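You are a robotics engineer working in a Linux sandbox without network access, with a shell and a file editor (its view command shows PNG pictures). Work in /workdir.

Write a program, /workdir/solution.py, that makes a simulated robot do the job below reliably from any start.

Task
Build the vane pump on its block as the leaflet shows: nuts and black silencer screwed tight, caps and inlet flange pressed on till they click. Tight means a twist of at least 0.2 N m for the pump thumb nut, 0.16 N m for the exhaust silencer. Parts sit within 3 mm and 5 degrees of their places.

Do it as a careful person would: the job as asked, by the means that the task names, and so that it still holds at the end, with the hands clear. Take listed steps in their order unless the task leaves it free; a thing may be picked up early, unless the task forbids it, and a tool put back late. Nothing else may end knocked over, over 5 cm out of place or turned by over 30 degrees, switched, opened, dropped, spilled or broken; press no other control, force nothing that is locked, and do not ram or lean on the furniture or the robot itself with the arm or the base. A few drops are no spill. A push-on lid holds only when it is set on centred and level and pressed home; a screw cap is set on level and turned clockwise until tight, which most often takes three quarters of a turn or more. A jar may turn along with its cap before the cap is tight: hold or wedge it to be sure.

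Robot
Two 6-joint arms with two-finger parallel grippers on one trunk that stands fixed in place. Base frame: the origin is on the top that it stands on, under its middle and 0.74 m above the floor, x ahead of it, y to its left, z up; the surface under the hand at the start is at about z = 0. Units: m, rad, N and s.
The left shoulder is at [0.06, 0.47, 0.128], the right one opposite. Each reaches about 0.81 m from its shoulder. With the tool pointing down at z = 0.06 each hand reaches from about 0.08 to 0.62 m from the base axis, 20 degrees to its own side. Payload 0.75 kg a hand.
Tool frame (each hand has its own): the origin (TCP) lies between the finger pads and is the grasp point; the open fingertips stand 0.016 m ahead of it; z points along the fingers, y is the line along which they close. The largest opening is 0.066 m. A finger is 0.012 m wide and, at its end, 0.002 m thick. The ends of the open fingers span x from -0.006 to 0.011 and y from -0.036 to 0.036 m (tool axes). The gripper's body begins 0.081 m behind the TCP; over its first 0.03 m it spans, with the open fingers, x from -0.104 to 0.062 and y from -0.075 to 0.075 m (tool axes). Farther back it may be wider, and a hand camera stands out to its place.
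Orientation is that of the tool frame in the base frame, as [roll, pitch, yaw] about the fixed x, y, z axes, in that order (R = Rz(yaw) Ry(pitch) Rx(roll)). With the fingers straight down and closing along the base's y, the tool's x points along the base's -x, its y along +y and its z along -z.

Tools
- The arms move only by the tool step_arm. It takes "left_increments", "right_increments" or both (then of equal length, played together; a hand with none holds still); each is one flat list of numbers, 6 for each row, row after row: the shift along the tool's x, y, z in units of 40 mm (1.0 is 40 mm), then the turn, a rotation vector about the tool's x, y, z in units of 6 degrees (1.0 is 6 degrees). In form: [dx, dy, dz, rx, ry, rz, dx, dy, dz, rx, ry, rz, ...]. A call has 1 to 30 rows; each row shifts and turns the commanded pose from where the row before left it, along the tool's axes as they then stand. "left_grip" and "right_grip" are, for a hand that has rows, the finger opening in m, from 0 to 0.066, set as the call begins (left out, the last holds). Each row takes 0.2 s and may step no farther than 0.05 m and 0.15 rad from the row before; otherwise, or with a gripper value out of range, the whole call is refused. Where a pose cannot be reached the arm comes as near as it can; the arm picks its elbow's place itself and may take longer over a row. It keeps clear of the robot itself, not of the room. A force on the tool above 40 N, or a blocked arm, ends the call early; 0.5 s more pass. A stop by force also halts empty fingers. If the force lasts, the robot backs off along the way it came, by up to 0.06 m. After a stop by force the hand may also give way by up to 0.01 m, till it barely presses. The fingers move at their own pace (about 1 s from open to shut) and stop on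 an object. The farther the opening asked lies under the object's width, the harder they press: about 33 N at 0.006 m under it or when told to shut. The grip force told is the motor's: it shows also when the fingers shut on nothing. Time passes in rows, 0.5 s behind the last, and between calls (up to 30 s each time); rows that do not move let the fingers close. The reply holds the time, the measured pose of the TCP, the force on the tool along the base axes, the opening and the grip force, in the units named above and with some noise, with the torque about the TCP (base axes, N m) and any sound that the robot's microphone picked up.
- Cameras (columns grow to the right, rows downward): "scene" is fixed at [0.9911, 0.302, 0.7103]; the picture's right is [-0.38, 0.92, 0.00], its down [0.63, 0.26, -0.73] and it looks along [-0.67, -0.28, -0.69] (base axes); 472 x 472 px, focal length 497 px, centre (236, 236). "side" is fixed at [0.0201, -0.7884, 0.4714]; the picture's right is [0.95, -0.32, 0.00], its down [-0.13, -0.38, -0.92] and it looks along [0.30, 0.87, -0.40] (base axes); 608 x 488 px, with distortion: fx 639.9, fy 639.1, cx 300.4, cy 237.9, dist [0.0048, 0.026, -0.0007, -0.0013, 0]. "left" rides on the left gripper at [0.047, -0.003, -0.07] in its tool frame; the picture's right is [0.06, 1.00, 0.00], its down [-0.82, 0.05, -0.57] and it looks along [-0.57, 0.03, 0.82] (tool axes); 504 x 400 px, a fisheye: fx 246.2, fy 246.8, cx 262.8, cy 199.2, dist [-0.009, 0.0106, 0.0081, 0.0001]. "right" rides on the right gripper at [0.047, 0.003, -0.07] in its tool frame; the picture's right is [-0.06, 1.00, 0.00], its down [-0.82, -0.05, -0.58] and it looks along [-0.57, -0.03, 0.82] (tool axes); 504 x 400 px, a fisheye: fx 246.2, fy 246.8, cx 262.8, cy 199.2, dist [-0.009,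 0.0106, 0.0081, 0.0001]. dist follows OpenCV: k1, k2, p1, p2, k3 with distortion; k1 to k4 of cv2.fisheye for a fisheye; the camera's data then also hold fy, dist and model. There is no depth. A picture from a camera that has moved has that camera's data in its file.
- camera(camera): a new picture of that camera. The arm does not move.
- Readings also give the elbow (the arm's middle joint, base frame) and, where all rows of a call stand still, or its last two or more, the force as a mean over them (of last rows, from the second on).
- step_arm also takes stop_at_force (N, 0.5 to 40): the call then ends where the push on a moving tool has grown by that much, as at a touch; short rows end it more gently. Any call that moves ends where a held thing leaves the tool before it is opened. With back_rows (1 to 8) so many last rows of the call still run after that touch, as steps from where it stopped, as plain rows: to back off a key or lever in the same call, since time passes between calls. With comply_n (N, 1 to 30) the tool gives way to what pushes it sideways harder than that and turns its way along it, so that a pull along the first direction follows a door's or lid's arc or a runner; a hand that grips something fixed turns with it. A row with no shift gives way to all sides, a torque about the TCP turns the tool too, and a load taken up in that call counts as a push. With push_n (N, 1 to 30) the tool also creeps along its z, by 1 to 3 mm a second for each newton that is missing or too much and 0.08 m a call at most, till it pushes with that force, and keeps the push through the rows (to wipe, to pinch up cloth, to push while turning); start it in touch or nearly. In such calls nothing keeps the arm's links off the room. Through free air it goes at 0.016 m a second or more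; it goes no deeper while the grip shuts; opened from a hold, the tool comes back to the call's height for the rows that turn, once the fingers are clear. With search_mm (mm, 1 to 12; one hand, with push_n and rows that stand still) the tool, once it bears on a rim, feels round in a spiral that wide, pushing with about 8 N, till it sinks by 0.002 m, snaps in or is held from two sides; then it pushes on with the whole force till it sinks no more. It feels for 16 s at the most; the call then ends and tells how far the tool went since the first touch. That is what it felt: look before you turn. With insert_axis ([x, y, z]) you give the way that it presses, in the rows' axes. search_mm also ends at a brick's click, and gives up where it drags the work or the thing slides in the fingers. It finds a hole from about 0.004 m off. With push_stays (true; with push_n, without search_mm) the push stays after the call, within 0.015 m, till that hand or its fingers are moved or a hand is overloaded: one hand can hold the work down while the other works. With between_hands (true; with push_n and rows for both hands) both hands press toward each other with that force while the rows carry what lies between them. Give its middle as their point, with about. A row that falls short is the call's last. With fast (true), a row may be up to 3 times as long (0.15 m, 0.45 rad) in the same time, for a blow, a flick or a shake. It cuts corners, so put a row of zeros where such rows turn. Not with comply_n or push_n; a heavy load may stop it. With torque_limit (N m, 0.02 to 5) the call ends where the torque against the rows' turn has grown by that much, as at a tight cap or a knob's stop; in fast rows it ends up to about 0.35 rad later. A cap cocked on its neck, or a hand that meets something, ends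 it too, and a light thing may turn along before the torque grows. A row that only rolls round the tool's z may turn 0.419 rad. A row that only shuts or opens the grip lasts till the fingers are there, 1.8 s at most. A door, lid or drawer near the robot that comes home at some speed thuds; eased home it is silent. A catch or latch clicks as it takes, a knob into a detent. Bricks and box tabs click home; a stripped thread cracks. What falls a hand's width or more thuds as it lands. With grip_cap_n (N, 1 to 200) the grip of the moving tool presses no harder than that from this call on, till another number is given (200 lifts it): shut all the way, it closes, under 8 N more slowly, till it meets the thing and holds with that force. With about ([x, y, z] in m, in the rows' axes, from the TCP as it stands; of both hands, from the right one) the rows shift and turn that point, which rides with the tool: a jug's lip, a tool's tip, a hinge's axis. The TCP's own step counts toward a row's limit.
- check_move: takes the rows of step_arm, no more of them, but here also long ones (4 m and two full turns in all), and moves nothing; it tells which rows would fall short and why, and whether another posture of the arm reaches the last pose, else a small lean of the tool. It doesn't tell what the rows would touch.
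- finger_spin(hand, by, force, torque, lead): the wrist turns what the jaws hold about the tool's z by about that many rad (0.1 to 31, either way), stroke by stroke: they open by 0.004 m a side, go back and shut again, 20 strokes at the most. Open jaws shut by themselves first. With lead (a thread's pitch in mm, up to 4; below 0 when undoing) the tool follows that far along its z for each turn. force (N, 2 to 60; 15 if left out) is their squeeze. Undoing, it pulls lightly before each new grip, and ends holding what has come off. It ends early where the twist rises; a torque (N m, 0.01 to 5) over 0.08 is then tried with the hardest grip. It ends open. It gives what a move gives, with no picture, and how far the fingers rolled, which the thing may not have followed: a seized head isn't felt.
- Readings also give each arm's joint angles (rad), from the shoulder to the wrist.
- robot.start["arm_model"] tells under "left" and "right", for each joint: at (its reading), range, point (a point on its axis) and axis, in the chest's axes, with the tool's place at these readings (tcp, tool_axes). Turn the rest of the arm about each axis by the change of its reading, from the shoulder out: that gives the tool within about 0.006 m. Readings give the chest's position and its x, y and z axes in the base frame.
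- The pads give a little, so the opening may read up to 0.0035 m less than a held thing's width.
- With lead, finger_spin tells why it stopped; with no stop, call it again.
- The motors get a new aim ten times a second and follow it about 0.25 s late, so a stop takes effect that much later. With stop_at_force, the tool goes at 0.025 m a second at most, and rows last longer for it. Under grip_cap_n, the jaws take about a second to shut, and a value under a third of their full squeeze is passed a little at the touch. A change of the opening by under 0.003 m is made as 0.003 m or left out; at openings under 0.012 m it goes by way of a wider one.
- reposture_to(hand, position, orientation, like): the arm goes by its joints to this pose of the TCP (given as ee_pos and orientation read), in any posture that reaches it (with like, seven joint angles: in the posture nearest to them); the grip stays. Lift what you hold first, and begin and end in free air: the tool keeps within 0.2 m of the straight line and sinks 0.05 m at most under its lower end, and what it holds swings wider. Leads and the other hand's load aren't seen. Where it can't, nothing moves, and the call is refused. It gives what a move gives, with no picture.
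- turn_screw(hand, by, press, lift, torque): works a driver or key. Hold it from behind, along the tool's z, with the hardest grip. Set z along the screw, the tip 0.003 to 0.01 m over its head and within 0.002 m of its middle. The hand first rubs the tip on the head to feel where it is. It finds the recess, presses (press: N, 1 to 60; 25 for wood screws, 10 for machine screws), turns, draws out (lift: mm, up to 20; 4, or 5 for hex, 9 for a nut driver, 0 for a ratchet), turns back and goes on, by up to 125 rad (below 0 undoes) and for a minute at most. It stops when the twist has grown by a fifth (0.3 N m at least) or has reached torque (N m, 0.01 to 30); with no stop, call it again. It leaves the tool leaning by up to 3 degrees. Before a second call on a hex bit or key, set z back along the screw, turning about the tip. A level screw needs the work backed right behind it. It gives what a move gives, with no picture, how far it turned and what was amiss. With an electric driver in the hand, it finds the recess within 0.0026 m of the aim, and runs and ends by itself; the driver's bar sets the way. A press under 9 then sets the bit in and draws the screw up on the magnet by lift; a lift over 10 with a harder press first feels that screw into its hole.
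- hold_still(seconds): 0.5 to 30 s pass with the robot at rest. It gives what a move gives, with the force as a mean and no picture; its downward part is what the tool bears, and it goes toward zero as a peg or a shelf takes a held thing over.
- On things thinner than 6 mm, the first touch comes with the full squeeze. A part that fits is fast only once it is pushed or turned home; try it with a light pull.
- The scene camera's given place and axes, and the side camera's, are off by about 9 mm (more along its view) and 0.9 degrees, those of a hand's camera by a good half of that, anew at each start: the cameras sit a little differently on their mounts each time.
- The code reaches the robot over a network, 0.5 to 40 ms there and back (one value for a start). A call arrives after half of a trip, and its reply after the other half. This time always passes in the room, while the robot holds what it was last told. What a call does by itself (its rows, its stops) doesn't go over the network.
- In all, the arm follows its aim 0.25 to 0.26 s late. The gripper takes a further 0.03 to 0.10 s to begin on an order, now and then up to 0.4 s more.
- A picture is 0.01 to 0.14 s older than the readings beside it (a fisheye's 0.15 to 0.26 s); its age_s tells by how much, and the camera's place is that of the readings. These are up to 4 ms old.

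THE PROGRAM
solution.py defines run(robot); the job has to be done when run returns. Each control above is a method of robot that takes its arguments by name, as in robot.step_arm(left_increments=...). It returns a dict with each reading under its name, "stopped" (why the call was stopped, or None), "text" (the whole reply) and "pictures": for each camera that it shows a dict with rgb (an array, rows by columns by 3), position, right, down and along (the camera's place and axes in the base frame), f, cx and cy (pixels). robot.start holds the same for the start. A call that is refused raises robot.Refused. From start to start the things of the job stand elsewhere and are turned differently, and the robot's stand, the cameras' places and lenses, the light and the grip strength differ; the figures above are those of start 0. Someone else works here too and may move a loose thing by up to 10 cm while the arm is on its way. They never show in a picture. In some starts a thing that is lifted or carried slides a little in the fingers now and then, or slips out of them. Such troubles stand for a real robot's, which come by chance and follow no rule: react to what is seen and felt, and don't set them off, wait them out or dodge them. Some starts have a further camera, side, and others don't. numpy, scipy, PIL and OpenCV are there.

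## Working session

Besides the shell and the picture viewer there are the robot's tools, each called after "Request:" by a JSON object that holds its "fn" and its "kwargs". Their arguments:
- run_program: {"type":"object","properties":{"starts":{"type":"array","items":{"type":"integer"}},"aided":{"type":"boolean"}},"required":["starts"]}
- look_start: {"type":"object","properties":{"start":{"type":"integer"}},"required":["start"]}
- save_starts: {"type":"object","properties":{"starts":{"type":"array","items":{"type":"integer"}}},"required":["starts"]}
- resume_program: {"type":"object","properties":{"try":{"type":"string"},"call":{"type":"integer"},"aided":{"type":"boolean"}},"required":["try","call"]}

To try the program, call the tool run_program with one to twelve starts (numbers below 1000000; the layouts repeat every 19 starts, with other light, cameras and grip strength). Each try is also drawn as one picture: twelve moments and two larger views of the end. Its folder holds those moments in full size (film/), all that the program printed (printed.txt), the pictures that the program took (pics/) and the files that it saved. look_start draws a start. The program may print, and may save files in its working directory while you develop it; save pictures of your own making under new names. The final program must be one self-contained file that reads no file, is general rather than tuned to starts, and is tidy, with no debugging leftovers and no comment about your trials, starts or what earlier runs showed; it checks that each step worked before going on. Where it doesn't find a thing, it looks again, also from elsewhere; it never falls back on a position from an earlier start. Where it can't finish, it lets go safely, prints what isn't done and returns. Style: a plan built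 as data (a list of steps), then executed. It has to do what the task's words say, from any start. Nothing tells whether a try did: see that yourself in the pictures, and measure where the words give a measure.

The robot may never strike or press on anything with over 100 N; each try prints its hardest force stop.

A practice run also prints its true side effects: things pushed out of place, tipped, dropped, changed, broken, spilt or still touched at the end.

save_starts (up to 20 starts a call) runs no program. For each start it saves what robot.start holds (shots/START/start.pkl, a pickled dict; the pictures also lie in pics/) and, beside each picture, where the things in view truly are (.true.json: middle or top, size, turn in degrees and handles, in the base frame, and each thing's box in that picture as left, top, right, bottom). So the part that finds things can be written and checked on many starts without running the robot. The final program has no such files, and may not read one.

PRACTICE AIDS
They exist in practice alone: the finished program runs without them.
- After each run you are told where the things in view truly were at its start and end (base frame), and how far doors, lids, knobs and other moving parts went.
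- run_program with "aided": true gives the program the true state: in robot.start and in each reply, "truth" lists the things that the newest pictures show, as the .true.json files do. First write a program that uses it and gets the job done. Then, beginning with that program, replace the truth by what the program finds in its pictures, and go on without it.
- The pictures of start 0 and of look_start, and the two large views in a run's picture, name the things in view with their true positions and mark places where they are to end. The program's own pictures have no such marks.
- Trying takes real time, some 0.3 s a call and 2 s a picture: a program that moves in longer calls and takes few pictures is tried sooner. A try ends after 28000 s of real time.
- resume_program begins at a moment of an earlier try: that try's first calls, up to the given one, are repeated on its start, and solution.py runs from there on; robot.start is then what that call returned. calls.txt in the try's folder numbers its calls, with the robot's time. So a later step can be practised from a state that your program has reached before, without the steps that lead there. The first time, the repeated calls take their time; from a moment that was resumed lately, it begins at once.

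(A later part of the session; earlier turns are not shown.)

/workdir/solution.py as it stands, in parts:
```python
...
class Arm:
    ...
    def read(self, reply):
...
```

Request:
{"fn": "run_program", "kwargs": {"starts": [415,413,412,408,414], "aided": true}}

```text
start 415: the program ran to its end; ended at 829 s after 480 calls; force stops 0; side effects: none; picture: runs/073_start415/film.png
truly, at the start (base frame, m): tall rotor middle [0.224, 0.382, 0.015], turned 163.0 degrees; tall stator middle [0.217, 0.202, 0.015], turned 170.0 degrees; dividing plate middle [0.356, 0.453, 0.005], turned 67.0 degrees; short rotor middle [0.446, -0.322, 0.01], turned 10.0 degrees; short stator middle [0.276, -0.348, 0.01], turned 175.0 degrees; end plate middle [0.294, -0.214, 0.006], turned 172.0 degrees; brown vane middle [0.19, 0.104, 0.019], turned -90.0 degrees; brown vane middle [0.19, 0.068, 0.019], turned -90.0 degrees; black vane middle [0.19, 0.032, 0.014], turned -90.0 degrees; black vane middle [0.19, -0.004, 0.014], turned -90.0 degrees; pump thumb nut middle [0.355, 0.231, 0.009], turned 80.0 degrees; pump thumb nut middle [0.44, 0.176, 0.009], turned 47.0 degrees; shaft cap middle [0.403, -0.097, 0.009], turned -116.0 degrees; inlet flange middle [0.396, 0.284, 0.015], turned -7.0 degrees; ballast cap middle [0.391, 0.178, 0.009], turned 153.0 degrees; exhaust silencer middle [0.123, 0.05, 0.016], turned 152.0 degrees
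truly, at the end (base frame, m): tall rotor middle [0.34, 0.056, 0.049], turned -91.0 degrees; tall stator middle [0.34, 0.049, 0.049], turned -90.0 degrees; dividing plate middle [0.34, 0.05, 0.069], turned -90.0 degrees; short rotor middle [0.34, 0.056, 0.084], turned 89.0 degrees; short stator middle [0.34, 0.051, 0.084], turned -90.0 degrees; end plate middle [0.294, -0.214, 0.006], turned 172.0 degrees; brown vane middle [0.326, 0.057, 0.049], turned 89.0 degrees; brown vane middle [0.354, 0.056, 0.049], turned -90.0 degrees; black vane middle [0.354, 0.056, 0.084], turned -90.0 degrees; black vane middle [0.326, 0.057, 0.084], turned 89.0 degrees; pump thumb nut middle [0.355, 0.231, 0.009], turned 80.0 degrees; pump thumb nut middle [0.44, 0.176, 0.009], turned 47.0 degrees; shaft cap middle [0.403, -0.097, 0.009], turned -116.0 degrees; inlet flange middle [0.396, 0.284, 0.015], turned -7.0 degrees; ballast cap middle [0.391, 0.178, 0.009], turned 153.0 degrees; exhaust silencer middle [0.123, 0.05, 0.016], turned 152.0 degrees
The pump is built.

start 413: the program ran to its end; ended at 1018 s after 548 calls; force stops 0; side effects: none; picture: runs/073_start413/film.png
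truly, at the start (base frame, m): tall rotor middle [0.182, 0.197, 0.015], turned -130.0 degrees; tall stator middle [0.019, 0.214, 0.015], turned 81.0 degrees; dividing plate middle [0.237, 0.328, 0.005], turned 75.0 degrees; short rotor middle [0.33, -0.029, 0.01], turned -118.0 degrees; short stator middle [0.021, -0.131, 0.01], turned -3.0 degrees; end plate middle [0.158, -0.247, 0.006], turned -2.0 degrees; brown vane middle [0.09, 0.054, 0.019], turned -90.0 degrees; brown vane middle [0.09, 0.018, 0.019], turned -90.0 degrees; black vane middle [0.09, -0.018, 0.014], turned -90.0 degrees; black vane middle [0.09, -0.054, 0.014], turned -90.0 degrees; pump thumb nut middle [0.325, -0.233, 0.009], turned -97.0 degrees; pump thumb nut middle [0.195, -0.365, 0.009], turned 96.0 degrees; shaft cap middle [0.383, -0.28, 0.009], turned -30.0 degrees; inlet flange middle [0.336, 0.05, 0.015], turned -46.0 degrees; ballast cap middle [0.399, 0.342, 0.009], turned -103.0 degrees; exhaust silencer middle [0.329, -0.152, 0.016], turned 32.0 degrees
truly, at the end (base frame, m): tall rotor middle [0.24, 0.006, 0.049], turned -91.0 degrees; tall stator middle [0.239, 0.0, 0.049], turned -90.0 degrees; dividing plate middle [0.24, 0.001, 0.069], turned -90.0 degrees; short rotor middle [0.24, 0.006, 0.084], turned -90.0 degrees; short stator middle [0.24, -0.001, 0.084], turned -90.0 degrees; end plate middle [0.158, -0.247, 0.006], turned -2.0 degrees; brown vane middle [0.255, 0.006, 0.049], turned -90.0 degrees; brown vane middle [0.226, 0.006, 0.049], turned 91.0 degrees; black vane middle [0.226, 0.006, 0.084], turned 88.0 degrees; black vane middle [0.254, 0.005, 0.084], turned -90.0 degrees; pump thumb nut middle [0.325, -0.233, 0.009], turned -97.0 degrees; pump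 thumb nut middle [0.195, -0.365, 0.009], turned 96.0 degrees; shaft cap middle [0.383, -0.28, 0.009], turned -30.0 degrees; inlet flange middle [0.336, 0.05, 0.015], turned -46.0 degrees; ballast cap middle [0.399, 0.342, 0.009], turned -103.0 degrees; exhaust silencer middle [0.329, -0.152, 0.016], turned 32.0 degrees
The pump is built.

start 412: the program ran to its end; ended at 898 s after 514 calls; force stops 0; side effects: none; picture: runs/073_start412/film.png
truly, at the start (base frame, m): tall rotor middle [0.107, -0.009, 0.015], turned 123.0 degrees; tall stator middle [0.253, 0.204, 0.015], turned 77.0 degrees; dividing plate middle [0.209, 0.327, 0.005], turned 165.0 degrees; short rotor middle [0.374, -0.363, 0.01], turned 0.0 degrees; short stator middle [0.479, -0.305, 0.01], turned 84.0 degrees; end plate middle [0.3, -0.221, 0.006], turned -82.0 degrees; brown vane middle [0.19, 0.054, 0.019], turned -90.0 degrees; brown vane middle [0.19, 0.018, 0.019], turned -90.0 degrees; black vane middle [0.19, -0.018, 0.014], turned -90.0 degrees; black vane middle [0.19, -0.054, 0.014], turned -90.0 degrees; pump thumb nut middle [0.47, -0.144, 0.009], turned 164.0 degrees; pump thumb nut middle [0.08, -0.166, 0.009], turned -30.0 degrees; shaft cap middle [0.194, -0.255, 0.009], turned 153.0 degrees; inlet flange middle [0.398, 0.168, 0.015], turned 30.0 degrees; ballast cap middle [0.067, 0.095, 0.009], turned -36.0 degrees; exhaust silencer middle [0.446, -0.08, 0.016], turned 158.0 degrees
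truly, at the end (base frame, m): tall rotor middle [0.34, 0.006, 0.049], turned 91.0 degrees; tall stator middle [0.34, 0.0, 0.049], turned -90.0 degrees; dividing plate middle [0.34, 0.0, 0.069], turned -90.0 degrees; short rotor middle [0.34, 0.006, 0.084], turned 91.0 degrees; short stator middle [0.34, 0.0, 0.084], turned -90.0 degrees; end plate middle [0.3, -0.221, 0.006], turned -82.0 degrees; brown vane middle [0.326, 0.005, 0.049], turned 91.0 degrees; brown vane middle [0.354, 0.006, 0.049], turned -89.0 degrees; black vane middle [0.354, 0.006, 0.084], turned -89.0 degrees; black vane middle [0.326, 0.006, 0.084], turned 90.0 degrees; pump thumb nut middle [0.47, -0.144, 0.009], turned 164.0 degrees; pump thumb nut middle [0.08, -0.166, 0.009], turned -30.0 degrees; shaft cap middle [0.194, -0.255, 0.009], turned 153.0 degrees; inlet flange middle [0.398, 0.168, 0.015], turned 30.0 degrees; ballast cap middle [0.067, 0.095, 0.009], turned -36.0 degrees; exhaust silencer middle [0.446, -0.08, 0.016], turned 158.0 degrees
The pump is built.

start 408: the program ran to its end; ended at 934 s after 516 calls; force stops 0; side effects: none; picture: runs/073_start408/film.png
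truly, at the start (base frame, m): tall rotor middle [0.389, 0.095, 0.015], turned -93.0 degrees; tall stator middle [0.241, 0.212, 0.015], turned 32.0 degrees; dividing plate middle [0.417, 0.247, 0.005], turned 95.0 degrees; short rotor middle [0.223, -0.197, 0.01], turned 82.0 degrees; short stator middle [0.3, -0.416, 0.01], turned -158.0 degrees; end plate middle [0.273, -0.304, 0.006], turned 29.0 degrees; brown vane middle [0.24, 0.004, 0.019], turned -90.0 degrees; brown vane middle [0.24, -0.032, 0.019], turned -90.0 degrees; black vane middle [0.24, -0.068, 0.014], turned -90.0 degrees; black vane middle [0.24, -0.104, 0.014], turned -90.0 degrees; pump thumb nut middle [0.422, -0.183, 0.009], turned 62.0 degrees; pump thumb nut middle [0.556, -0.37, 0.009], turned 178.0 degrees; shaft cap middle [0.166, -0.066, 0.009], turned 111.0 degrees; inlet flange middle [0.465, 0.09, 0.015], turned -138.0 degrees; ballast cap middle [0.083, -0.013, 0.009], turned -153.0 degrees; exhaust silencer middle [0.503, -0.033, 0.016], turned -155.0 degrees
truly, at the end (base frame, m): tall rotor middle [0.39, -0.044, 0.049], turned -91.0 degrees; tall stator middle [0.39, -0.051, 0.049], turned -90.0 degrees; dividing plate middle [0.391, -0.05, 0.069], turned -90.0 degrees; short rotor middle [0.39, -0.045, 0.084], turned 90.0 degrees; short stator middle [0.39, -0.051, 0.084], turned -90.0 degrees; end plate middle [0.273, -0.304, 0.006], turned 29.0 degrees; brown vane middle [0.376, -0.044, 0.049], turned 89.0 degrees; brown vane middle [0.405, -0.044, 0.049], turned -92.0 degrees; black vane middle [0.405, -0.045, 0.084], turned -90.0 degrees; black vane middle [0.376, -0.044, 0.084], turned 90.0 degrees; pump thumb nut middle [0.422, -0.183, 0.009], turned 62.0 degrees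; pump thumb nut middle [0.556, -0.37, 0.009], turned 178.0 degrees; shaft cap middle [0.166, -0.066, 0.009], turned 111.0 degrees; inlet flange middle [0.465, 0.09, 0.015], turned -138.0 degrees; ballast cap middle [0.083, -0.013, 0.009], turned -153.0 degrees; exhaust silencer middle [0.503, -0.033, 0.016], turned -155.0 degrees
stack the short rotor: the short rotor isn't between the fingers
The pump is built.

start 414: the program ran to its end; ended at 939 s after 511 calls; force stops 0; side effects: none; picture: runs/073_start414/film.png
truly, at the start (base frame, m): tall rotor middle [0.178, 0.258, 0.015], turned 104.0 degrees; tall stator middle [0.364, 0.149, 0.015], turned -72.0 degrees; dividing plate middle [0.445, 0.327, 0.005], turned 94.0 degrees; short rotor middle [0.199, -0.284, 0.01], turned 36.0 degrees; short stator middle [0.297, -0.39, 0.01], turned 163.0 degrees; end plate middle [0.333, -0.263, 0.006], turned -134.0 degrees; brown vane middle [0.24, 0.004, 0.019], turned -90.0 degrees; brown vane middle [0.24, -0.032, 0.019], turned -90.0 degrees; black vane middle [0.24, -0.068, 0.014], turned -90.0 degrees; black vane middle [0.24, -0.104, 0.014], turned -90.0 degrees; pump thumb nut middle [0.439, -0.403, 0.009], turned 67.0 degrees; pump thumb nut middle [0.468, -0.32, 0.009], turned 86.0 degrees; shaft cap middle [0.472, -0.097, 0.009], turned 97.0 degrees; inlet flange middle [0.481, 0.238, 0.015], turned -13.0 degrees; ballast cap middle [0.26, 0.106, 0.009], turned -80.0 degrees; exhaust silencer middle [0.187, 0.065, 0.016], turned -162.0 degrees
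truly, at the end (base frame, m): tall rotor middle [0.39, -0.044, 0.049], turned 89.0 degrees; tall stator middle [0.39, -0.051, 0.049], turned -90.0 degrees; dividing plate middle [0.39, -0.05, 0.069], turned -90.0 degrees; short rotor middle [0.39, -0.044, 0.084], turned 89.0 degrees; short stator middle [0.39, -0.051, 0.084], turned -90.0 degrees; end plate middle [0.333, -0.263, 0.006], turned -134.0 degrees; brown vane middle [0.376, -0.044, 0.049], turned 87.0 degrees; brown vane middle [0.404, -0.044, 0.049], turned -90.0 degrees; black vane middle [0.404, -0.044, 0.084], turned -91.0 degrees; black vane middle [0.374, -0.043, 0.084], turned 88.0 degrees; pump thumb nut middle [0.439, -0.403, 0.009], turned 67.0 degrees; pump thumb nut middle [0.468, -0.32, 0.009], turned 86.0 degrees; shaft cap middle [0.472, -0.097, 0.009], turned 97.0 degrees; inlet flange middle [0.481, 0.238, 0.015], turned -13.0 degrees; ballast cap middle [0.26, 0.106, 0.009], turned -80.0 degrees; exhaust silencer middle [0.187, 0.065, 0.016], turned -162.0 degrees
The pump is built.
```

```bash
cd /workdir; rm -rf /tmp/src_073; cp -r src /tmp/src_073; python3 dev/build.py a,b,c,d,e,f,g,h,i,j,k strip; awk 'length>120' solution.py | head; grep -nE "trace|note\(|DEV|truth|open\(|pickle|start [0-9]" solution.py; python3 - <<'EOF'
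import ast,re
s=open('/workdir/solution.py').read()
t=ast.parse(s)
names=set()
for n in ast.walk(t):
    if isinstance(n,(ast.FunctionDef,ast.ClassDef)): names.add(n.name)
    if isinstance(n,(ast.Import,ast.ImportFrom)):
        for a in n.names: names.add((a.asname or a.name).split('.')[0])
    if isinstance(n,ast.Name) and isinstance(n.ctx,ast.Store): names.add(n.id)
    if isinstance(n,ast.Attribute) and isinstance(n.ctx,ast.Store): names.add(n.attr)
for n in sorted(names):
    if len(re.findall(r'\b'+re.escape(n)+r'\b',s))<2: print('unused',n)
EOF
python3 -m pyflakes solution.py 2>&1 | head; cp solution.py /tmp/clean_074.py; sed -n 1,40p solution.py; grep -v "#DEV" src/j_fasten.py; grep -v "#DEV" src/k_plan.py
```

```text
2189 lines
unused __str__
python3.13: No module named pyflakes
"""Builds the vane pump on its block, with two arms and their hand cameras.

The program looks over the table, calibrates the arms on the block, finds the parts by their edges
and colours, and carries out the steps of PLAN (at the end of this file). After each step it looks
whether the part sits in its place; if not, it finds the part again and repeats the step.
"""
import copy
from collections import namedtuple
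from contextlib import suppress
from functools import lru_cache
from itertools import islice, product, takewhile
from operator import itemgetter

import cv2
import numpy as np
from scipy import fft
from scipy.ndimage import gaussian_filter, maximum_filter
from scipy.spatial import ConvexHull
from scipy.spatial.transform import Rotation

MM = 0.001
DEG = np.pi / 180
FULL_GAP = 0.066


# ---------------------------------------------------------------- poses (4 x 4 matrices)

def pose(position=(0, 0, 0), turn=(0, 0, 0)):
    """The pose with this position and rotation vector."""
    T = np.eye(4)
    T[:3, :3] = cv2.Rodrigues(np.array(turn, float))[0]
    T[:3, 3] = position
    return T


def shift(x=0.0, y=0.0, z=0.0):
    return pose((x, y, z))


def turn_x(angle):


class Builder(Fitter):
    """Screws and presses parts on, and carries out the steps of the plan."""
    NOTCH = 7.5 * DEG
    WRIST_FRICTION = 0.07

    def arc(self, arm, kind, tool, axis, but=None):
        """The ends of the turn about the axis, a quarter at most, that the hand has room and reach for."""
        def possible(notches):
            T = swung(tool, axis, notches * self.NOTCH)
            return (strain(arm, T) < 2 and arm.joints(T)[2] > min(arm.joints(tool)[2] - 0.1, 0.8)
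                    and self.router.room(T, kind.grips[0].openings[0], but) > 0.003)

        free = set(filter(possible, range(-20, 21)))
        spans = [(first, len(list(takewhile(free.__contains__, range(first - 1, first - 13, -1))))) for first in free]
        first, span = max(spans, key=lambda pair: pair[1] - 0.2 * abs(pair[0] - pair[1] / 2), default=(0, 0))
        return first * self.NOTCH, (first - span) * self.NOTCH

    def swing(self, arm, tool, axis, to, **options):
        """Turn the hand about the axis to this angle, the faster the less the wrist has to go round."""
        turn = np.clip(0.0045 / (0.0033 + HAND * np.sin(slant(tool))), 0.07, 0.25)
        now = yaw_of(arm.tool() @ inv(tool))
        angles = np.linspace(now, to, int(abs(to - now) / (0.9 * turn)) + 2)[1:]
        arm.follow([arm.joints(swung(tool, axis, angle)) for angle in angles], turn=turn, **options)

    def start_thread(self, step):
        """Set the part on its thread and turn it till it stays down under a light pull."""
        leg, place = self.fetch(step)
        arm = leg.arm
        end = self.bench.block.T @ place
        first, last = self.arc(arm, step.kind, end @ inv(arm.held.T), end[:3, 3])
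        for nudge in NUDGES[:8]:
            aim = shift(*nudge) @ place
            end = self.insert(arm, step, swung(aim, aim[:3, 3], first)) @ aim
            self.swing(arm, raised(end, -0.005) @ inv(arm.held.T), end[:3, 3], last, relax=False)
            arm.follow(arm.line(raised(arm.tool(), 0.008), 0.003), relax=False)
            height = (inv(self.sight(arm)) @ arm.part())[2, 3]
            if height < step.entry + 0.0025:
                self.release(leg, step)
                return
        raise Trouble(f"the {step.kind.name} doesn't catch on its thread")

    def stroke(self, arm, step, tool, axis, first, last):
        """Grip the part and turn it from the first angle to the last. Gives the torque it resists with."""
        self.swing(arm, tool, axis, first)
        self.settle(arm, swung(tool, axis, first), 0.002, 2)
        arm.grip(0, grip_cap_n=step.squeeze)
        torque, grip = 0, step.kind.grips[0]
        if arm.gap > grip.width - 0.004:
            self.swing(arm, raised(tool, -0.003), axis, last, relax=False)
            torque = -arm.torque if arm.gap > grip.width - 0.004 else 0
            arm.relax()
        arm.grip(grip.openings[0], grip_cap_n=200)
        return torque

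    def tighten(self, step, part):
        """Turn the part, stroke by stroke, till it is down and has twice resisted with the step's torque. As the
        pads slip over the knurls the torque rises and falls, so the last strokes end at different angles."""
        place = self.place(step)
        seat = self.bench.block.T @ place
        options = [(arm, grasp, *self.arc(arm, step.kind, grasp.tool, seat[:3, 3], part))
                   for (arm, _), grasp in self.router.options(part, seat, step.kind.grips, step.steepest).items()]
        if not options:
            raise Trouble(f"no hand can turn the {step.kind.name}")
        arm, grasp, first, last = min(options, key=lambda way: way[1].cost + 1 / (0.01 + way[2] - way[3]))
        self.travel(arm, in_reach(arm, raised(swung(grasp.tool, seat[:3, 3], first), 0.035)), grasp.grip.openings[0])
        heights, firm = [], 0
        while firm < 2 and (len(heights) < 4 or heights[-1] < heights[-4] - 0.0005):
            view, block = self.block_view(arm, part)
            fit = self.locate(view, Thing(step.kind, at_height(seat, part.T[2, 3])), 0.0006)
            part.T = fit.T if fit.score > 0.4 else part.T
            heights.append(part.T[2, 3] - seat[2, 3])
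            end = raised(block @ place, heights[-1])
            tool = end @ inv(seat) @ grasp.tool
            if len(heights) == 1:
                self.move(arm, swung(tool, end[:3, 3], first), 0.006)
            for short in range(4):
                if firm < 2:
                    stop = last + short * self.NOTCH * (heights[-1] < 0.002) * (first - last > 0.7)
                    firm += self.stroke(arm, step, tool, end[:3, 3], first, stop) > step.torque + self.WRIST_FRICTION
        self.withdraw(arm)
        part.T = (self.inspect(arm, step) or part).T
        return firm == 2

    def screw(self, step):
        """Start the part on its thread, run it down and tighten it."""
        if not self.on_place(step, step.drop + 0.003):
            self.start_thread(step)
        part = self.on_place(step, step.drop + 0.003)
        if not part or not self.tighten(step, part):
            raise Trouble(f"the {step.kind.name} doesn't get tight")
        self.accept(step)

    def press(self, step):
        """Set the part on, and push on its top with the fingertips, a little harder each time, till it clicks."""
        leg, place = self.fetch(step)
        arm, arm.sounds = leg.arm, ""
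        end = self.insert(arm, step, place) @ raised(place, -step.drop)
        tool = end @ inv(arm.held.T)
        self.let_go(arm, leg.give.gap)
        arm.grip(leg.give.grip.width - 0.011)
        tool = tips_on(apply(end, (0, 0, step.kind.height)), tool)
        self.settle(arm, raised(tool, step.drop + 0.004), 0.001, 2)
        for depth in np.arange(0, 0.021, 0.004):
            if arm.clicked() or not arm.follow(arm.line(raised(tool, -depth), 0.003), relax=False):
                break
        arm.relax()
        self.withdraw(arm)
        arm.grip(FULL_GAP)
        self.look_after(arm, step)
        if not arm.clicked():
            raise Trouble(f"the {step.kind.name} didn't click")
        self.accept(step, step.drop + 0.003)

    def recover(self, step):
        """After trouble: have both hands empty and in free air, and know where the part is."""
        self.router.barred = [bar for bar in self.router.barred if bar[-1] < np.inf]
        for arm in self.arms:
            if arm.held and arm.grips():
                self.shelve(arm)
            elif arm.held:
                lost, near, arm.held = arm.held, arm.part()[:3, 3], None
                arm.grip(lost.grip.openings[1])
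                self.rise(arm)
                seat = self.bench.block.T @ self.place(step)
                if lost.kind is step.kind and norm((near - seat[:3, 3])[:2]) < 0.03:
                    self.look_after(arm, step)
                else:
                    self.seek(lost.kind, near)
            self.rise(arm)

    def carry_out(self, step, attempts=8):
        for attempt in range(attempts):
            try:
                if attempt:
                    self.recover(step)
                for arm in self.arms:
                    arm.restart()
                return step.action(self, step)
            except (Trouble, self.robot.Refused) as trouble:
                print(f"{step}: {trouble}")
        raise Trouble(f"{step} failed {attempts} times")

    def finish(self):
        """Leave nothing in the hands, and take them clear of the work."""
        for arm in self.arms:
            with suppress(Trouble, self.robot.Refused):
                if arm.held and arm.grips():
                    self.shelve(arm)
            with suppress(Trouble, self.robot.Refused):
                self.park(arm)


# ---------------------------------------------------------------- the plan (mm, degrees, N, N m)

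class Step:
    """Build a part in by an action. Its foot ends at `place` in the frame of the `host`, and first meets
    something at the height `entry`. The hand lowers it to `drop` above its place, at a slant of `steepest`
    at most. A screwed part is tight at `torque`, and is turned with the grip force `squeeze`."""

    def __init__(self, action, kind, place, entry, host=None, drop=0, steepest=40, torque=None, squeeze=200):
        self.action, self.kind, self.host, self.steepest = action, kind, host, steepest
        self.place, self.entry, self.drop = shift(*np.multiply(place, MM)), entry * MM, drop * MM
        self.torque, self.squeeze = torque, squeeze

    def __str__(self):
        return f"{self.action.__name__} the {self.kind.name}"


PLAN = [
    Step(Builder.stack, TALL_ROTOR, (PAD_X, SHAFT_Y, 34), SHAFT_TOP),
    Step(Builder.stack, TALL_STATOR, (PAD_X, 0, 34), SHAFT_TOP),
    Step(Builder.slot, BROWN_VANE, (14.6, 0, 0), 64, TALL_ROTOR, drop=11.5, steepest=20),
    Step(Builder.slot, BROWN_VANE, (-14.6, 0, 0), 64, TALL_ROTOR, drop=11.5, steepest=20),
    Step(Builder.stack, DIVIDING_PLATE, (PAD_X, 0, 64), SHAFT_TOP),
    Step(Builder.stack, SHORT_ROTOR, (PAD_X, SHAFT_Y, 74), SHAFT_TOP),
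    Step(Builder.stack, SHORT_STATOR, (PAD_X, 0, 74), SHAFT_TOP),
    Step(Builder.slot, BLACK_VANE, (14.6, 0, 0), 94, SHORT_ROTOR, drop=10.5, steepest=20),
    Step(Builder.slot, BLACK_VANE, (-14.6, 0, 0), 94, SHORT_ROTOR, drop=10.5, steepest=20),
    Step(Builder.stack, END_PLATE, (PAD_X, 0, 94), SHAFT_TOP),
    Step(Builder.screw, NUT, (PAD_X, -STUD_Y, 106.3), STUD_TOP, drop=7, steepest=10, torque=0.2),
    Step(Builder.screw, NUT, (PAD_X, STUD_Y, 106.3), STUD_TOP, drop=7, steepest=10, torque=0.2),
    Step(Builder.screw, SILENCER, (PORT_X, -PORT_Y, 31.7), 37, drop=5.3, steepest=10, torque=0.16, squeeze=24),
    Step(Builder.press, SHAFT_CAP, (PAD_X, SHAFT_Y, 109), SHAFT_TOP, drop=5, steepest=20),
    Step(Builder.press, BALLAST_CAP, (PORT_X, 0, 31.7), 42.8, drop=5, steepest=20),
    Step(Builder.press, FLANGE, (PORT_X, PORT_Y, 31.7), 42.8, drop=5, steepest=20),
]


def run(robot):
    builder, left = Builder(robot), list(PLAN)
    try:
        builder.survey()
        while left:
            builder.carry_out(left[0])
            del left[0]
    except (Trouble, robot.Refused) as trouble:
        print(f"Stopped: {trouble}")
    builder.finish()
    print("Not done: " + "; ".join(map(str, left)) if left else "The pump is built.")
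```

Request:
{"fn": "run_program", "kwargs": {"starts": [344,345,346,347,348,349,350,351,352,353]}}

```text
start 344: the program ran to its end; ended at 2319 s after 1236 calls; force stops 1, the hardest at 40 N; side effects: none; picture: runs/074_start344/film.png
truly, at the start (base frame, m): tall rotor middle [0.199, 0.229, 0.015], turned 97.0 degrees; tall stator middle [0.48, 0.061, 0.015], turned 73.0 degrees; dividing plate middle [0.351, 0.36, 0.005], turned 127.0 degrees; short rotor middle [0.177, -0.001, 0.01], turned 116.0 degrees; short stator middle [0.247, -0.143, 0.01], turned 172.0 degrees; end plate middle [0.192, -0.268, 0.006], turned 17.0 degrees; brown vane middle [0.24, 0.104, 0.019], turned -90.0 degrees; brown vane middle [0.24, 0.068, 0.019], turned -90.0 degrees; black vane middle [0.24, 0.032, 0.014], turned -90.0 degrees; black vane middle [0.24, -0.004, 0.014], turned -90.0 degrees; pump thumb nut middle [0.395, -0.273, 0.009], turned 98.0 degrees; pump thumb nut middle [0.438, -0.366, 0.009], turned -109.0 degrees; shaft cap middle [0.342, -0.162, 0.009], turned 133.0 degrees; inlet flange middle [0.408, 0.254, 0.015], turned -82.0 degrees; ballast cap middle [0.53, 0.326, 0.009], turned -80.0 degrees; exhaust silencer middle [0.458, -0.103, 0.016], turned 122.0 degrees
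truly, at the end (base frame, m): tall rotor middle [0.39, 0.056, 0.049], turned -91.0 degrees; tall stator middle [0.389, 0.05, 0.049], turned -90.0 degrees; dividing plate middle [0.39, 0.049, 0.069], turned -90.0 degrees; short rotor middle [0.39, 0.056, 0.084], turned 90.0 degrees; short stator middle [0.391, 0.05, 0.084], turned -90.0 degrees; end plate middle [0.39, 0.05, 0.1], turned -90.0 degrees; brown vane middle [0.376, 0.056, 0.049], turned 90.0 degrees; brown vane middle [0.404, 0.056, 0.049], turned -90.0 degrees; black vane middle [0.404, 0.056, 0.084], turned -91.0 degrees; black vane middle [0.376, 0.055, 0.084], turned 90.0 degrees; pump thumb nut middle [0.39, 0.008, 0.115], turned -9.0 degrees; pump thumb nut middle [0.39, 0.092, 0.115], turned 69.0 degrees; shaft cap middle [0.39, 0.056, 0.117], turned 147.0 degrees; inlet flange middle [0.318, 0.101, 0.047], turned -97.0 degrees; ballast cap middle [0.318, 0.05, 0.042], turned -66.0 degrees; exhaust silencer middle [0.318, -0.001, 0.052], turned 96.0 degrees
The pump is built.

start 345: the program ran to its end; ended at 2338 s after 1287 calls; force stops 0; side effects: none; picture: runs/074_start345/film.png
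truly, at the start (base frame, m): tall rotor middle [0.387, -0.05, 0.015], turned 57.0 degrees; tall stator middle [0.188, 0.248, 0.015], turned 98.0 degrees; dividing plate middle [0.316, 0.224, 0.005], turned -87.0 degrees; short rotor middle [0.29, -0.113, 0.01], turned -161.0 degrees; short stator middle [0.128, -0.29, 0.01], turned -147.0 degrees; end plate middle [0.158, -0.164, 0.006], turned 17.0 degrees; brown vane middle [0.14, 0.104, 0.019], turned -90.0 degrees; brown vane middle [0.14, 0.068, 0.019], turned -90.0 degrees; black vane middle [0.14, 0.032, 0.014], turned -90.0 degrees; black vane middle [0.14, -0.004, 0.014], turned -90.0 degrees; pump thumb nut middle [0.307, -0.312, 0.009], turned 92.0 degrees; pump thumb nut middle [0.381, 0.143, 0.009], turned -89.0 degrees; shaft cap middle [0.331, -0.165, 0.009], turned -169.0 degrees; inlet flange middle [0.5, 0.322, 0.015], turned 78.0 degrees; ballast cap middle [0.357, 0.349, 0.009], turned -145.0 degrees; exhaust silencer middle [0.391, 0.067, 0.016], turned 178.0 degrees
truly, at the end (base frame, m): tall rotor middle [0.29, 0.055, 0.049], turned 91.0 degrees; tall stator middle [0.29, 0.049, 0.049], turned -90.0 degrees; dividing plate middle [0.29, 0.051, 0.069], turned -90.0 degrees; short rotor middle [0.29, 0.056, 0.084], turned -89.0 degrees; short stator middle [0.29, 0.05, 0.084], turned -90.0 degrees; end plate middle [0.29, 0.049, 0.1], turned -90.0 degrees; brown vane middle [0.275, 0.055, 0.049], turned 90.0 degrees; brown vane middle [0.305, 0.055, 0.049], turned -88.0 degrees; black vane middle [0.304, 0.056, 0.084], turned -90.0 degrees; black vane middle [0.276, 0.055, 0.084], turned 91.0 degrees; pump thumb nut middle [0.29, 0.092, 0.115], turned 123.0 degrees; pump thumb nut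 middle [0.29, 0.008, 0.115], turned -18.0 degrees; shaft cap middle [0.29, 0.056, 0.117], turned -125.0 degrees; inlet flange middle [0.218, 0.101, 0.047], turned -15.0 degrees; ballast cap middle [0.218, 0.05, 0.041], turned 36.0 degrees; exhaust silencer middle [0.218, -0.001, 0.052], turned 5.0 degrees
screw the pump thumb nut: the pump thumb nut isn't between the fingers
The pump is built.

start 346: the program ran to its end; ended at 2007 s after 1146 calls; force stops 0; side effects: none; picture: runs/074_start346/film.png
truly, at the start (base frame, m): tall rotor middle [0.341, 0.439, 0.015], turned 65.0 degrees; tall stator middle [0.059, 0.146, 0.015], turned 145.0 degrees; dividing plate middle [0.501, 0.431, 0.005], turned -137.0 degrees; short rotor middle [0.114, -0.02, 0.01], turned -89.0 degrees; short stator middle [0.307, -0.176, 0.01], turned -72.0 degrees; end plate middle [0.506, -0.215, 0.006], turned -65.0 degrees; brown vane middle [0.19, 0.154, 0.019], turned -90.0 degrees; brown vane middle [0.19, 0.118, 0.019], turned -90.0 degrees; black vane middle [0.19, 0.082, 0.014], turned -90.0 degrees; black vane middle [0.19, 0.046, 0.014], turned -90.0 degrees; pump thumb nut middle [0.448, 0.258, 0.009], turned 104.0 degrees; pump thumb nut middle [0.288, -0.064, 0.009], turned 72.0 degrees; shaft cap middle [0.395, -0.214, 0.009], turned -124.0 degrees; inlet flange middle [0.33, 0.284, 0.015], turned -82.0 degrees; ballast cap middle [0.116, 0.236, 0.009], turned 150.0 degrees; exhaust silencer middle [0.262, 0.264, 0.016], turned 44.0 degrees
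truly, at the end (base frame, m): tall rotor middle [0.34, 0.106, 0.049], turned 91.0 degrees; tall stator middle [0.34, 0.099, 0.049], turned -90.0 degrees; dividing plate middle [0.34, 0.1, 0.069], turned -90.0 degrees; short rotor middle [0.34, 0.106, 0.084], turned -90.0 degrees; short stator middle [0.34, 0.099, 0.084], turned -90.0 degrees; end plate middle [0.34, 0.101, 0.1], turned -90.0 degrees; brown vane middle [0.326, 0.106, 0.049], turned 88.0 degrees; brown vane middle [0.354, 0.106, 0.049], turned -88.0 degrees; black vane middle [0.354, 0.106, 0.084], turned -89.0 degrees; black vane middle [0.326, 0.106, 0.084], turned 90.0 degrees; pump thumb nut middle [0.34, 0.142, 0.115], turned -140.0 degrees; pump thumb nut middle [0.34, 0.058, 0.115], turned -180.0 degrees; shaft cap middle [0.34, 0.106, 0.117], turned -107.0 degrees; inlet flange middle [0.268, 0.151, 0.047], turned -95.0 degrees; ballast cap middle [0.268, 0.1, 0.042], turned -134.0 degrees; exhaust silencer middle [0.268, 0.049, 0.052], turned 67.0 degrees
The pump is built.

start 347: the program ran to its end; ended at 2241 s after 1271 calls; force stops 0; side effects: none; picture: runs/074_start347/film.png
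truly, at the start (base frame, m): tall rotor middle [0.061, 0.122, 0.015], turned 58.0 degrees; tall stator middle [0.082, 0.266, 0.015], turned 26.0 degrees; dividing plate middle [0.383, 0.378, 0.005], turned -37.0 degrees; short rotor middle [0.392, 0.028, 0.01], turned -84.0 degrees; short stator middle [0.159, -0.24, 0.01], turned 39.0 degrees; end plate middle [0.413, -0.385, 0.006], turned -33.0 degrees; brown vane middle [0.14, 0.054, 0.019], turned -90.0 degrees; brown vane middle [0.14, 0.018, 0.019], turned -90.0 degrees; black vane middle [0.14, -0.018, 0.014], turned -90.0 degrees; black vane middle [0.14, -0.054, 0.014], turned -90.0 degrees; pump thumb nut middle [0.275, 0.138, 0.009], turned 71.0 degrees; pump thumb nut middle [0.566, -0.164, 0.009], turned -97.0 degrees; shaft cap middle [0.141, -0.107, 0.009], turned 24.0 degrees; inlet flange middle [0.168, 0.13, 0.015], turned 170.0 degrees; ballast cap middle [0.316, -0.148, 0.009], turned 23.0 degrees; exhaust silencer middle [0.411, -0.167, 0.016], turned 81.0 degrees
truly, at the end (base frame, m): tall rotor middle [0.29, 0.006, 0.049], turned 91.0 degrees; tall stator middle [0.29, -0.001, 0.049], turned -90.0 degrees; dividing plate middle [0.29, 0.0, 0.069], turned -90.0 degrees; short rotor middle [0.29, 0.006, 0.084], turned -89.0 degrees; short stator middle [0.29, -0.001, 0.084], turned -90.0 degrees; end plate middle [0.289, 0.0, 0.1], turned -90.0 degrees; brown vane middle [0.275, 0.005, 0.049], turned 92.0 degrees; brown vane middle [0.306, 0.006, 0.049], turned -89.0 degrees; black vane middle [0.304, 0.007, 0.084], turned -88.0 degrees; black vane middle [0.276, 0.005, 0.084], turned 90.0 degrees; pump thumb nut middle [0.29, -0.042, 0.115], turned 151.0 degrees; pump thumb nut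 middle [0.29, 0.042, 0.115], turned 144.0 degrees; shaft cap middle [0.29, 0.006, 0.117], turned 38.0 degrees; inlet flange middle [0.218, 0.051, 0.047], turned -159.0 degrees; ballast cap middle [0.218, 0.0, 0.041], turned 112.0 degrees; exhaust silencer middle [0.218, -0.051, 0.052], turned 8.0 degrees
The pump is built.

start 348: the program ran to its end; ended at 2192 s after 1247 calls; force stops 0; side effects: none; picture: runs/074_start348/film.png
truly, at the start (base frame, m): tall rotor middle [0.505, 0.303, 0.015], turned -35.0 degrees; tall stator middle [0.163, 0.299, 0.015], turned 162.0 degrees; dividing plate middle [0.329, 0.271, 0.005], turned -113.0 degrees; short rotor middle [0.298, -0.132, 0.01], turned 119.0 degrees; short stator middle [0.113, 0.038, 0.01], turned 106.0 degrees; end plate middle [0.123, -0.175, 0.006], turned 51.0 degrees; brown vane middle [0.19, 0.104, 0.019], turned -90.0 degrees; brown vane middle [0.19, 0.068, 0.019], turned -90.0 degrees; black vane middle [0.19, 0.032, 0.014], turned -90.0 degrees; black vane middle [0.19, -0.004, 0.014], turned -90.0 degrees; pump thumb nut middle [0.37, -0.121, 0.009], turned 90.0 degrees; pump thumb nut middle [0.282, -0.241, 0.009], turned -122.0 degrees; shaft cap middle [0.441, -0.245, 0.009], turned -29.0 degrees; inlet flange middle [0.472, 0.167, 0.015], turned -124.0 degrees; ballast cap middle [0.228, 0.099, 0.009], turned 38.0 degrees; exhaust silencer middle [0.334, 0.424, 0.016], turned -99.0 degrees
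truly, at the end (base frame, m): tall rotor middle [0.34, 0.056, 0.049], turned 90.0 degrees; tall stator middle [0.34, 0.049, 0.049], turned -90.0 degrees; dividing plate middle [0.34, 0.049, 0.069], turned -90.0 degrees; short rotor middle [0.34, 0.056, 0.084], turned 91.0 degrees; short stator middle [0.34, 0.05, 0.084], turned -90.0 degrees; end plate middle [0.34, 0.051, 0.1], turned -90.0 degrees; brown vane middle [0.326, 0.056, 0.049], turned 90.0 degrees; brown vane middle [0.354, 0.056, 0.049], turned -88.0 degrees; black vane middle [0.354, 0.056, 0.084], turned -89.0 degrees; black vane middle [0.326, 0.056, 0.084], turned 90.0 degrees; pump thumb nut middle [0.34, 0.008, 0.115], turned -154.0 degrees; pump thumb nut middle [0.34, 0.092, 0.115], turned -28.0 degrees; shaft cap middle [0.34, 0.056, 0.117], turned 17.0 degrees; inlet flange middle [0.268, 0.101, 0.047], turned -122.0 degrees; ballast cap middle [0.268, 0.05, 0.041], turned 9.0 degrees; exhaust silencer middle [0.268, -0.001, 0.052], turned 21.0 degrees
The pump is built.

start 349: the program ran to its end; ended at 2275 s after 1234 calls; force stops 1, the hardest at 40 N; side effects: none; picture: runs/074_start349/film.png
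truly, at the start (base frame, m): tall rotor middle [0.252, -0.106, 0.015], turned 23.0 degrees; tall stator middle [0.214, 0.329, 0.015], turned -10.0 degrees; dividing plate middle [0.263, 0.209, 0.005], turned -105.0 degrees; short rotor middle [0.352, -0.311, 0.01], turned 164.0 degrees; short stator middle [0.174, -0.233, 0.01], turned 2.0 degrees; end plate middle [0.495, -0.182, 0.006], turned -79.0 degrees; brown vane middle [0.24, 0.104, 0.019], turned -90.0 degrees; brown vane middle [0.24, 0.068, 0.019], turned -90.0 degrees; black vane middle [0.24, 0.032, 0.014], turned -90.0 degrees; black vane middle [0.24, -0.004, 0.014], turned -90.0 degrees; pump thumb nut middle [0.309, -0.064, 0.009], turned -109.0 degrees; pump thumb nut middle [0.337, -0.125, 0.009], turned -97.0 degrees; shaft cap middle [0.419, 0.192, 0.009], turned 170.0 degrees; inlet flange middle [0.432, 0.285, 0.015], turned -106.0 degrees; ballast cap middle [0.107, 0.08, 0.009], turned 138.0 degrees; exhaust silencer middle [0.46, 0.36, 0.016], turned -25.0 degrees
truly, at the end (base frame, m): tall rotor middle [0.39, 0.056, 0.049], turned 89.0 degrees; tall stator middle [0.39, 0.05, 0.049], turned -90.0 degrees; dividing plate middle [0.39, 0.05, 0.069], turned -90.0 degrees; short rotor middle [0.39, 0.056, 0.084], turned 90.0 degrees; short stator middle [0.39, 0.05, 0.084], turned -90.0 degrees; end plate middle [0.39, 0.051, 0.1], turned -90.0 degrees; brown vane middle [0.376, 0.056, 0.049], turned 90.0 degrees; brown vane middle [0.405, 0.056, 0.049], turned -90.0 degrees; black vane middle [0.405, 0.056, 0.084], turned -91.0 degrees; black vane middle [0.376, 0.057, 0.084], turned 91.0 degrees; pump thumb nut middle [0.39, 0.008, 0.115], turned 34.0 degrees; pump thumb nut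 middle [0.39, 0.092, 0.115], turned 51.0 degrees; shaft cap middle [0.39, 0.056, 0.117], turned 140.0 degrees; inlet flange middle [0.318, 0.101, 0.047], turned -121.0 degrees; ballast cap middle [0.318, 0.05, 0.041], turned 42.0 degrees; exhaust silencer middle [0.318, -0.001, 0.052], turned 19.0 degrees
The pump is built.

start 350: the program ran to its end; ended at 2345 s after 1264 calls; force stops 1, the hardest at 40 N; side effects: none; picture: runs/074_start350/film.png
truly, at the start (base frame, m): tall rotor middle [0.159, 0.133, 0.015], turned 172.0 degrees; tall stator middle [0.18, 0.353, 0.015], turned 22.0 degrees; dividing plate middle [0.408, 0.345, 0.005], turned 58.0 degrees; short rotor middle [0.241, -0.283, 0.01], turned -71.0 degrees; short stator middle [0.302, -0.136, 0.01], turned -68.0 degrees; end plate middle [0.428, -0.225, 0.006], turned 107.0 degrees; brown vane middle [0.24, 0.104, 0.019], turned -90.0 degrees; brown vane middle [0.24, 0.068, 0.019], turned -90.0 degrees; black vane middle [0.24, 0.032, 0.014], turned -90.0 degrees; black vane middle [0.24, -0.004, 0.014], turned -90.0 degrees; pump thumb nut middle [0.508, -0.004, 0.009], turned -135.0 degrees; pump thumb nut middle [0.504, -0.149, 0.009], turned 134.0 degrees; shaft cap middle [0.425, -0.115, 0.009], turned 68.0 degrees; inlet flange middle [0.382, 0.241, 0.015], turned -49.0 degrees; ballast cap middle [0.281, 0.249, 0.009], turned -171.0 degrees; exhaust silencer middle [0.502, 0.217, 0.016], turned 49.0 degrees
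truly, at the end (base frame, m): tall rotor middle [0.39, 0.056, 0.049], turned -88.0 degrees; tall stator middle [0.389, 0.05, 0.049], turned -90.0 degrees; dividing plate middle [0.389, 0.05, 0.069], turned -90.0 degrees; short rotor middle [0.39, 0.056, 0.084], turned -91.0 degrees; short stator middle [0.39, 0.05, 0.084], turned -90.0 degrees; end plate middle [0.39, 0.05, 0.1], turned -90.0 degrees; brown vane middle [0.374, 0.056, 0.049], turned 92.0 degrees; brown vane middle [0.404, 0.056, 0.049], turned -90.0 degrees; black vane middle [0.405, 0.056, 0.084], turned -90.0 degrees; black vane middle [0.376, 0.056, 0.084], turned 90.0 degrees; pump thumb nut middle [0.39, 0.008, 0.115], turned -179.0 degrees; pump thumb nut middle [0.39, 0.092, 0.115], turned -64.0 degrees; shaft cap middle [0.39, 0.056, 0.117], turned 84.0 degrees; inlet flange middle [0.318, 0.101, 0.047], turned -49.0 degrees; ballast cap middle [0.318, 0.05, 0.041], turned 23.0 degrees; exhaust silencer middle [0.318, -0.001, 0.052], turned 34.0 degrees
The pump is built.

start 351: the program ran to its end; ended at 2268 s after 1234 calls; force stops 0; side effects: none; picture: runs/074_start351/film.png
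truly, at the start (base frame, m): tall rotor middle [0.389, 0.095, 0.015], turned -93.0 degrees; tall stator middle [0.241, 0.212, 0.015], turned 32.0 degrees; dividing plate middle [0.417, 0.247, 0.005], turned 95.0 degrees; short rotor middle [0.223, -0.197, 0.01], turned 82.0 degrees; short stator middle [0.3, -0.416, 0.01], turned -158.0 degrees; end plate middle [0.273, -0.304, 0.006], turned 29.0 degrees; brown vane middle [0.24, 0.004, 0.019], turned -90.0 degrees; brown vane middle [0.24, -0.032, 0.019], turned -90.0 degrees; black vane middle [0.24, -0.068, 0.014], turned -90.0 degrees; black vane middle [0.24, -0.104, 0.014], turned -90.0 degrees; pump thumb nut middle [0.422, -0.183, 0.009], turned 62.0 degrees; pump thumb nut middle [0.556, -0.37, 0.009], turned 178.0 degrees; shaft cap middle [0.166, -0.066, 0.009], turned 111.0 degrees; inlet flange middle [0.465, 0.09, 0.015], turned -138.0 degrees; ballast cap middle [0.083, -0.013, 0.009], turned -153.0 degrees; exhaust silencer middle [0.503, -0.033, 0.016], turned -155.0 degrees
truly, at the end (base frame, m): tall rotor middle [0.39, -0.044, 0.049], turned -91.0 degrees; tall stator middle [0.39, -0.051, 0.049], turned -90.0 degrees; dividing plate middle [0.39, -0.05, 0.069], turned -90.0 degrees; short rotor middle [0.39, -0.045, 0.084], turned 90.0 degrees; short stator middle [0.39, -0.051, 0.084], turned -90.0 degrees; end plate middle [0.389, -0.05, 0.1], turned -90.0 degrees; brown vane middle [0.375, -0.044, 0.049], turned 90.0 degrees; brown vane middle [0.405, -0.044, 0.049], turned -90.0 degrees; black vane middle [0.405, -0.044, 0.084], turned -90.0 degrees; black vane middle [0.376, -0.045, 0.084], turned 90.0 degrees; pump thumb nut middle [0.39, -0.092, 0.115], turned -94.0 degrees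; pump thumb nut middle [0.39, -0.008, 0.115], turned -20.0 degrees; shaft cap middle [0.39, -0.044, 0.117], turned 127.0 degrees; inlet flange middle [0.318, 0.001, 0.047], turned -138.0 degrees; ballast cap middle [0.318, -0.05, 0.042], turned -92.0 degrees; exhaust silencer middle [0.318, -0.101, 0.052], turned 128.0 degrees
The pump is built.

start 352: the program ran to its end; ended at 2174 s after 1254 calls; force stops 0; side effects: none; picture: runs/074_start352/film.png
truly, at the start (base frame, m): tall rotor middle [0.518, 0.284, 0.015], turned 57.0 degrees; tall stator middle [0.156, 0.145, 0.015], turned 119.0 degrees; dividing plate middle [0.31, 0.18, 0.005], turned -36.0 degrees; short rotor middle [0.102, -0.282, 0.01], turned -114.0 degrees; short stator middle [0.227, -0.384, 0.01], turned 93.0 degrees; end plate middle [0.42, -0.317, 0.006], turned -118.0 degrees; brown vane middle [0.19, -0.046, 0.019], turned -90.0 degrees; brown vane middle [0.19, -0.082, 0.019], turned -90.0 degrees; black vane middle [0.19, -0.118, 0.014], turned -90.0 degrees; black vane middle [0.19, -0.154, 0.014], turned -90.0 degrees; pump thumb nut middle [0.339, -0.481, 0.009], turned 49.0 degrees; pump thumb nut middle [0.436, -0.193, 0.009], turned -150.0 degrees; shaft cap middle [0.447, -0.027, 0.009], turned 155.0 degrees; inlet flange middle [0.26, 0.077, 0.015], turned 90.0 degrees; ballast cap middle [0.441, -0.093, 0.009], turned 150.0 degrees; exhaust silencer middle [0.266, 0.046, 0.016], turned 100.0 degrees
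truly, at the end (base frame, m): tall rotor middle [0.34, -0.094, 0.049], turned 90.0 degrees; tall stator middle [0.339, -0.1, 0.049], turned -90.0 degrees; dividing plate middle [0.34, -0.1, 0.069], turned -90.0 degrees; short rotor middle [0.34, -0.094, 0.084], turned -91.0 degrees; short stator middle [0.34, -0.101, 0.084], turned -90.0 degrees; end plate middle [0.34, -0.1, 0.1], turned -90.0 degrees; brown vane middle [0.326, -0.094, 0.049], turned 89.0 degrees; brown vane middle [0.354, -0.094, 0.049], turned -91.0 degrees; black vane middle [0.354, -0.094, 0.084], turned -90.0 degrees; black vane middle [0.325, -0.094, 0.084], turned 90.0 degrees; pump thumb nut middle [0.34, -0.058, 0.115], turned -130.0 degrees; pump thumb nut middle [0.34, -0.142, 0.115], turned -14.0 degrees; shaft cap middle [0.34, -0.094, 0.117], turned -164.0 degrees; inlet flange middle [0.268, -0.049, 0.047], turned 134.0 degrees; ballast cap middle [0.268, -0.1, 0.042], turned -28.0 degrees; exhaust silencer middle [0.268, -0.151, 0.052], turned -164.0 degrees
The pump is built.

start 353: the program ran to its end; ended at 2344 s after 1283 calls; force stops 14, the hardest at 41 N; side effects: none; picture: runs/074_start353/film.png
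truly, at the start (base frame, m): tall rotor middle [0.077, -0.203, 0.015], turned 140.0 degrees; tall stator middle [0.169, 0.248, 0.015], turned 2.0 degrees; dividing plate middle [0.45, 0.233, 0.005], turned -90.0 degrees; short rotor middle [0.519, -0.137, 0.01], turned -47.0 degrees; short stator middle [0.211, -0.382, 0.01], turned 100.0 degrees; end plate middle [0.434, -0.253, 0.006], turned 180.0 degrees; brown vane middle [0.24, 0.004, 0.019], turned -90.0 degrees; brown vane middle [0.24, -0.032, 0.019], turned -90.0 degrees; black vane middle [0.24, -0.068, 0.014], turned -90.0 degrees; black vane middle [0.24, -0.104, 0.014], turned -90.0 degrees; pump thumb nut middle [0.304, -0.307, 0.009], turned 135.0 degrees; pump thumb nut middle [0.481, -0.013, 0.009], turned 138.0 degrees; shaft cap middle [0.407, -0.489, 0.009], turned 116.0 degrees; inlet flange middle [0.337, 0.254, 0.015], turned 114.0 degrees; ballast cap middle [0.326, 0.103, 0.009], turned -141.0 degrees; exhaust silencer middle [0.165, 0.03, 0.016], turned -124.0 degrees
truly, at the end (base frame, m): tall rotor middle [0.39, -0.044, 0.049], turned 90.0 degrees; tall stator middle [0.39, -0.051, 0.049], turned -90.0 degrees; dividing plate middle [0.39, -0.05, 0.069], turned -90.0 degrees; short rotor middle [0.39, -0.044, 0.084], turned -90.0 degrees; short stator middle [0.39, -0.051, 0.084], turned -90.0 degrees; end plate middle [0.389, -0.05, 0.1], turned -90.0 degrees; brown vane middle [0.376, -0.044, 0.049], turned 90.0 degrees; brown vane middle [0.404, -0.043, 0.049], turned -88.0 degrees; black vane middle [0.404, -0.044, 0.084], turned -90.0 degrees; black vane middle [0.376, -0.044, 0.084], turned 90.0 degrees; pump thumb nut middle [0.39, -0.092, 0.115], turned -102.0 degrees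; pump thumb nut middle [0.39, -0.008, 0.115], turned 71.0 degrees; shaft cap middle [0.39, -0.044, 0.117], turned -154.0 degrees; inlet flange middle [0.318, 0.001, 0.047], turned 99.0 degrees; ballast cap middle [0.318, -0.05, 0.041], turned 40.0 degrees; exhaust silencer middle [0.318, -0.101, 0.052], turned -172.0 degrees
stack the tall rotor: the tall rotor isn't between the fingers
slot the brown vane: the right arm was stopped: stopped in row 7 (right hand): the force on the tool passed its limit at 40 N (the readings are from after the stop); the commanded pose is now the measured one
slot the brown vane: the right arm was stopped: stopped in row 16 (right hand): the force on the tool passed its limit at 40 N (the readings are from after the stop); the commanded pose is now the measured one
slot the brown vane: the right arm was stopped: stopped in row 10 (right hand): the force on the tool passed its limit at 40 N (the readings are from after the stop); the commanded pose is now the measured one
slot the brown vane: the right arm was stopped: stopped in row 10 (right hand): the force on the tool passed its limit at 40 N (the readings are from after the stop); the commanded pose is now the measured one
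slot the brown vane: the right arm was stopped: stopped in row 8 (right hand): the force on the tool passed its limit at 40 N (the readings are from after the stop); the commanded pose is now the measured one
slot the brown vane: the right arm was stopped: stopped in row 14 (right hand): the force on the tool passed its limit at 40 N (the readings are from after the stop); the commanded pose is now the measured one
slot the brown vane: the brown vane isn't between the fingers
The pump is built.
```

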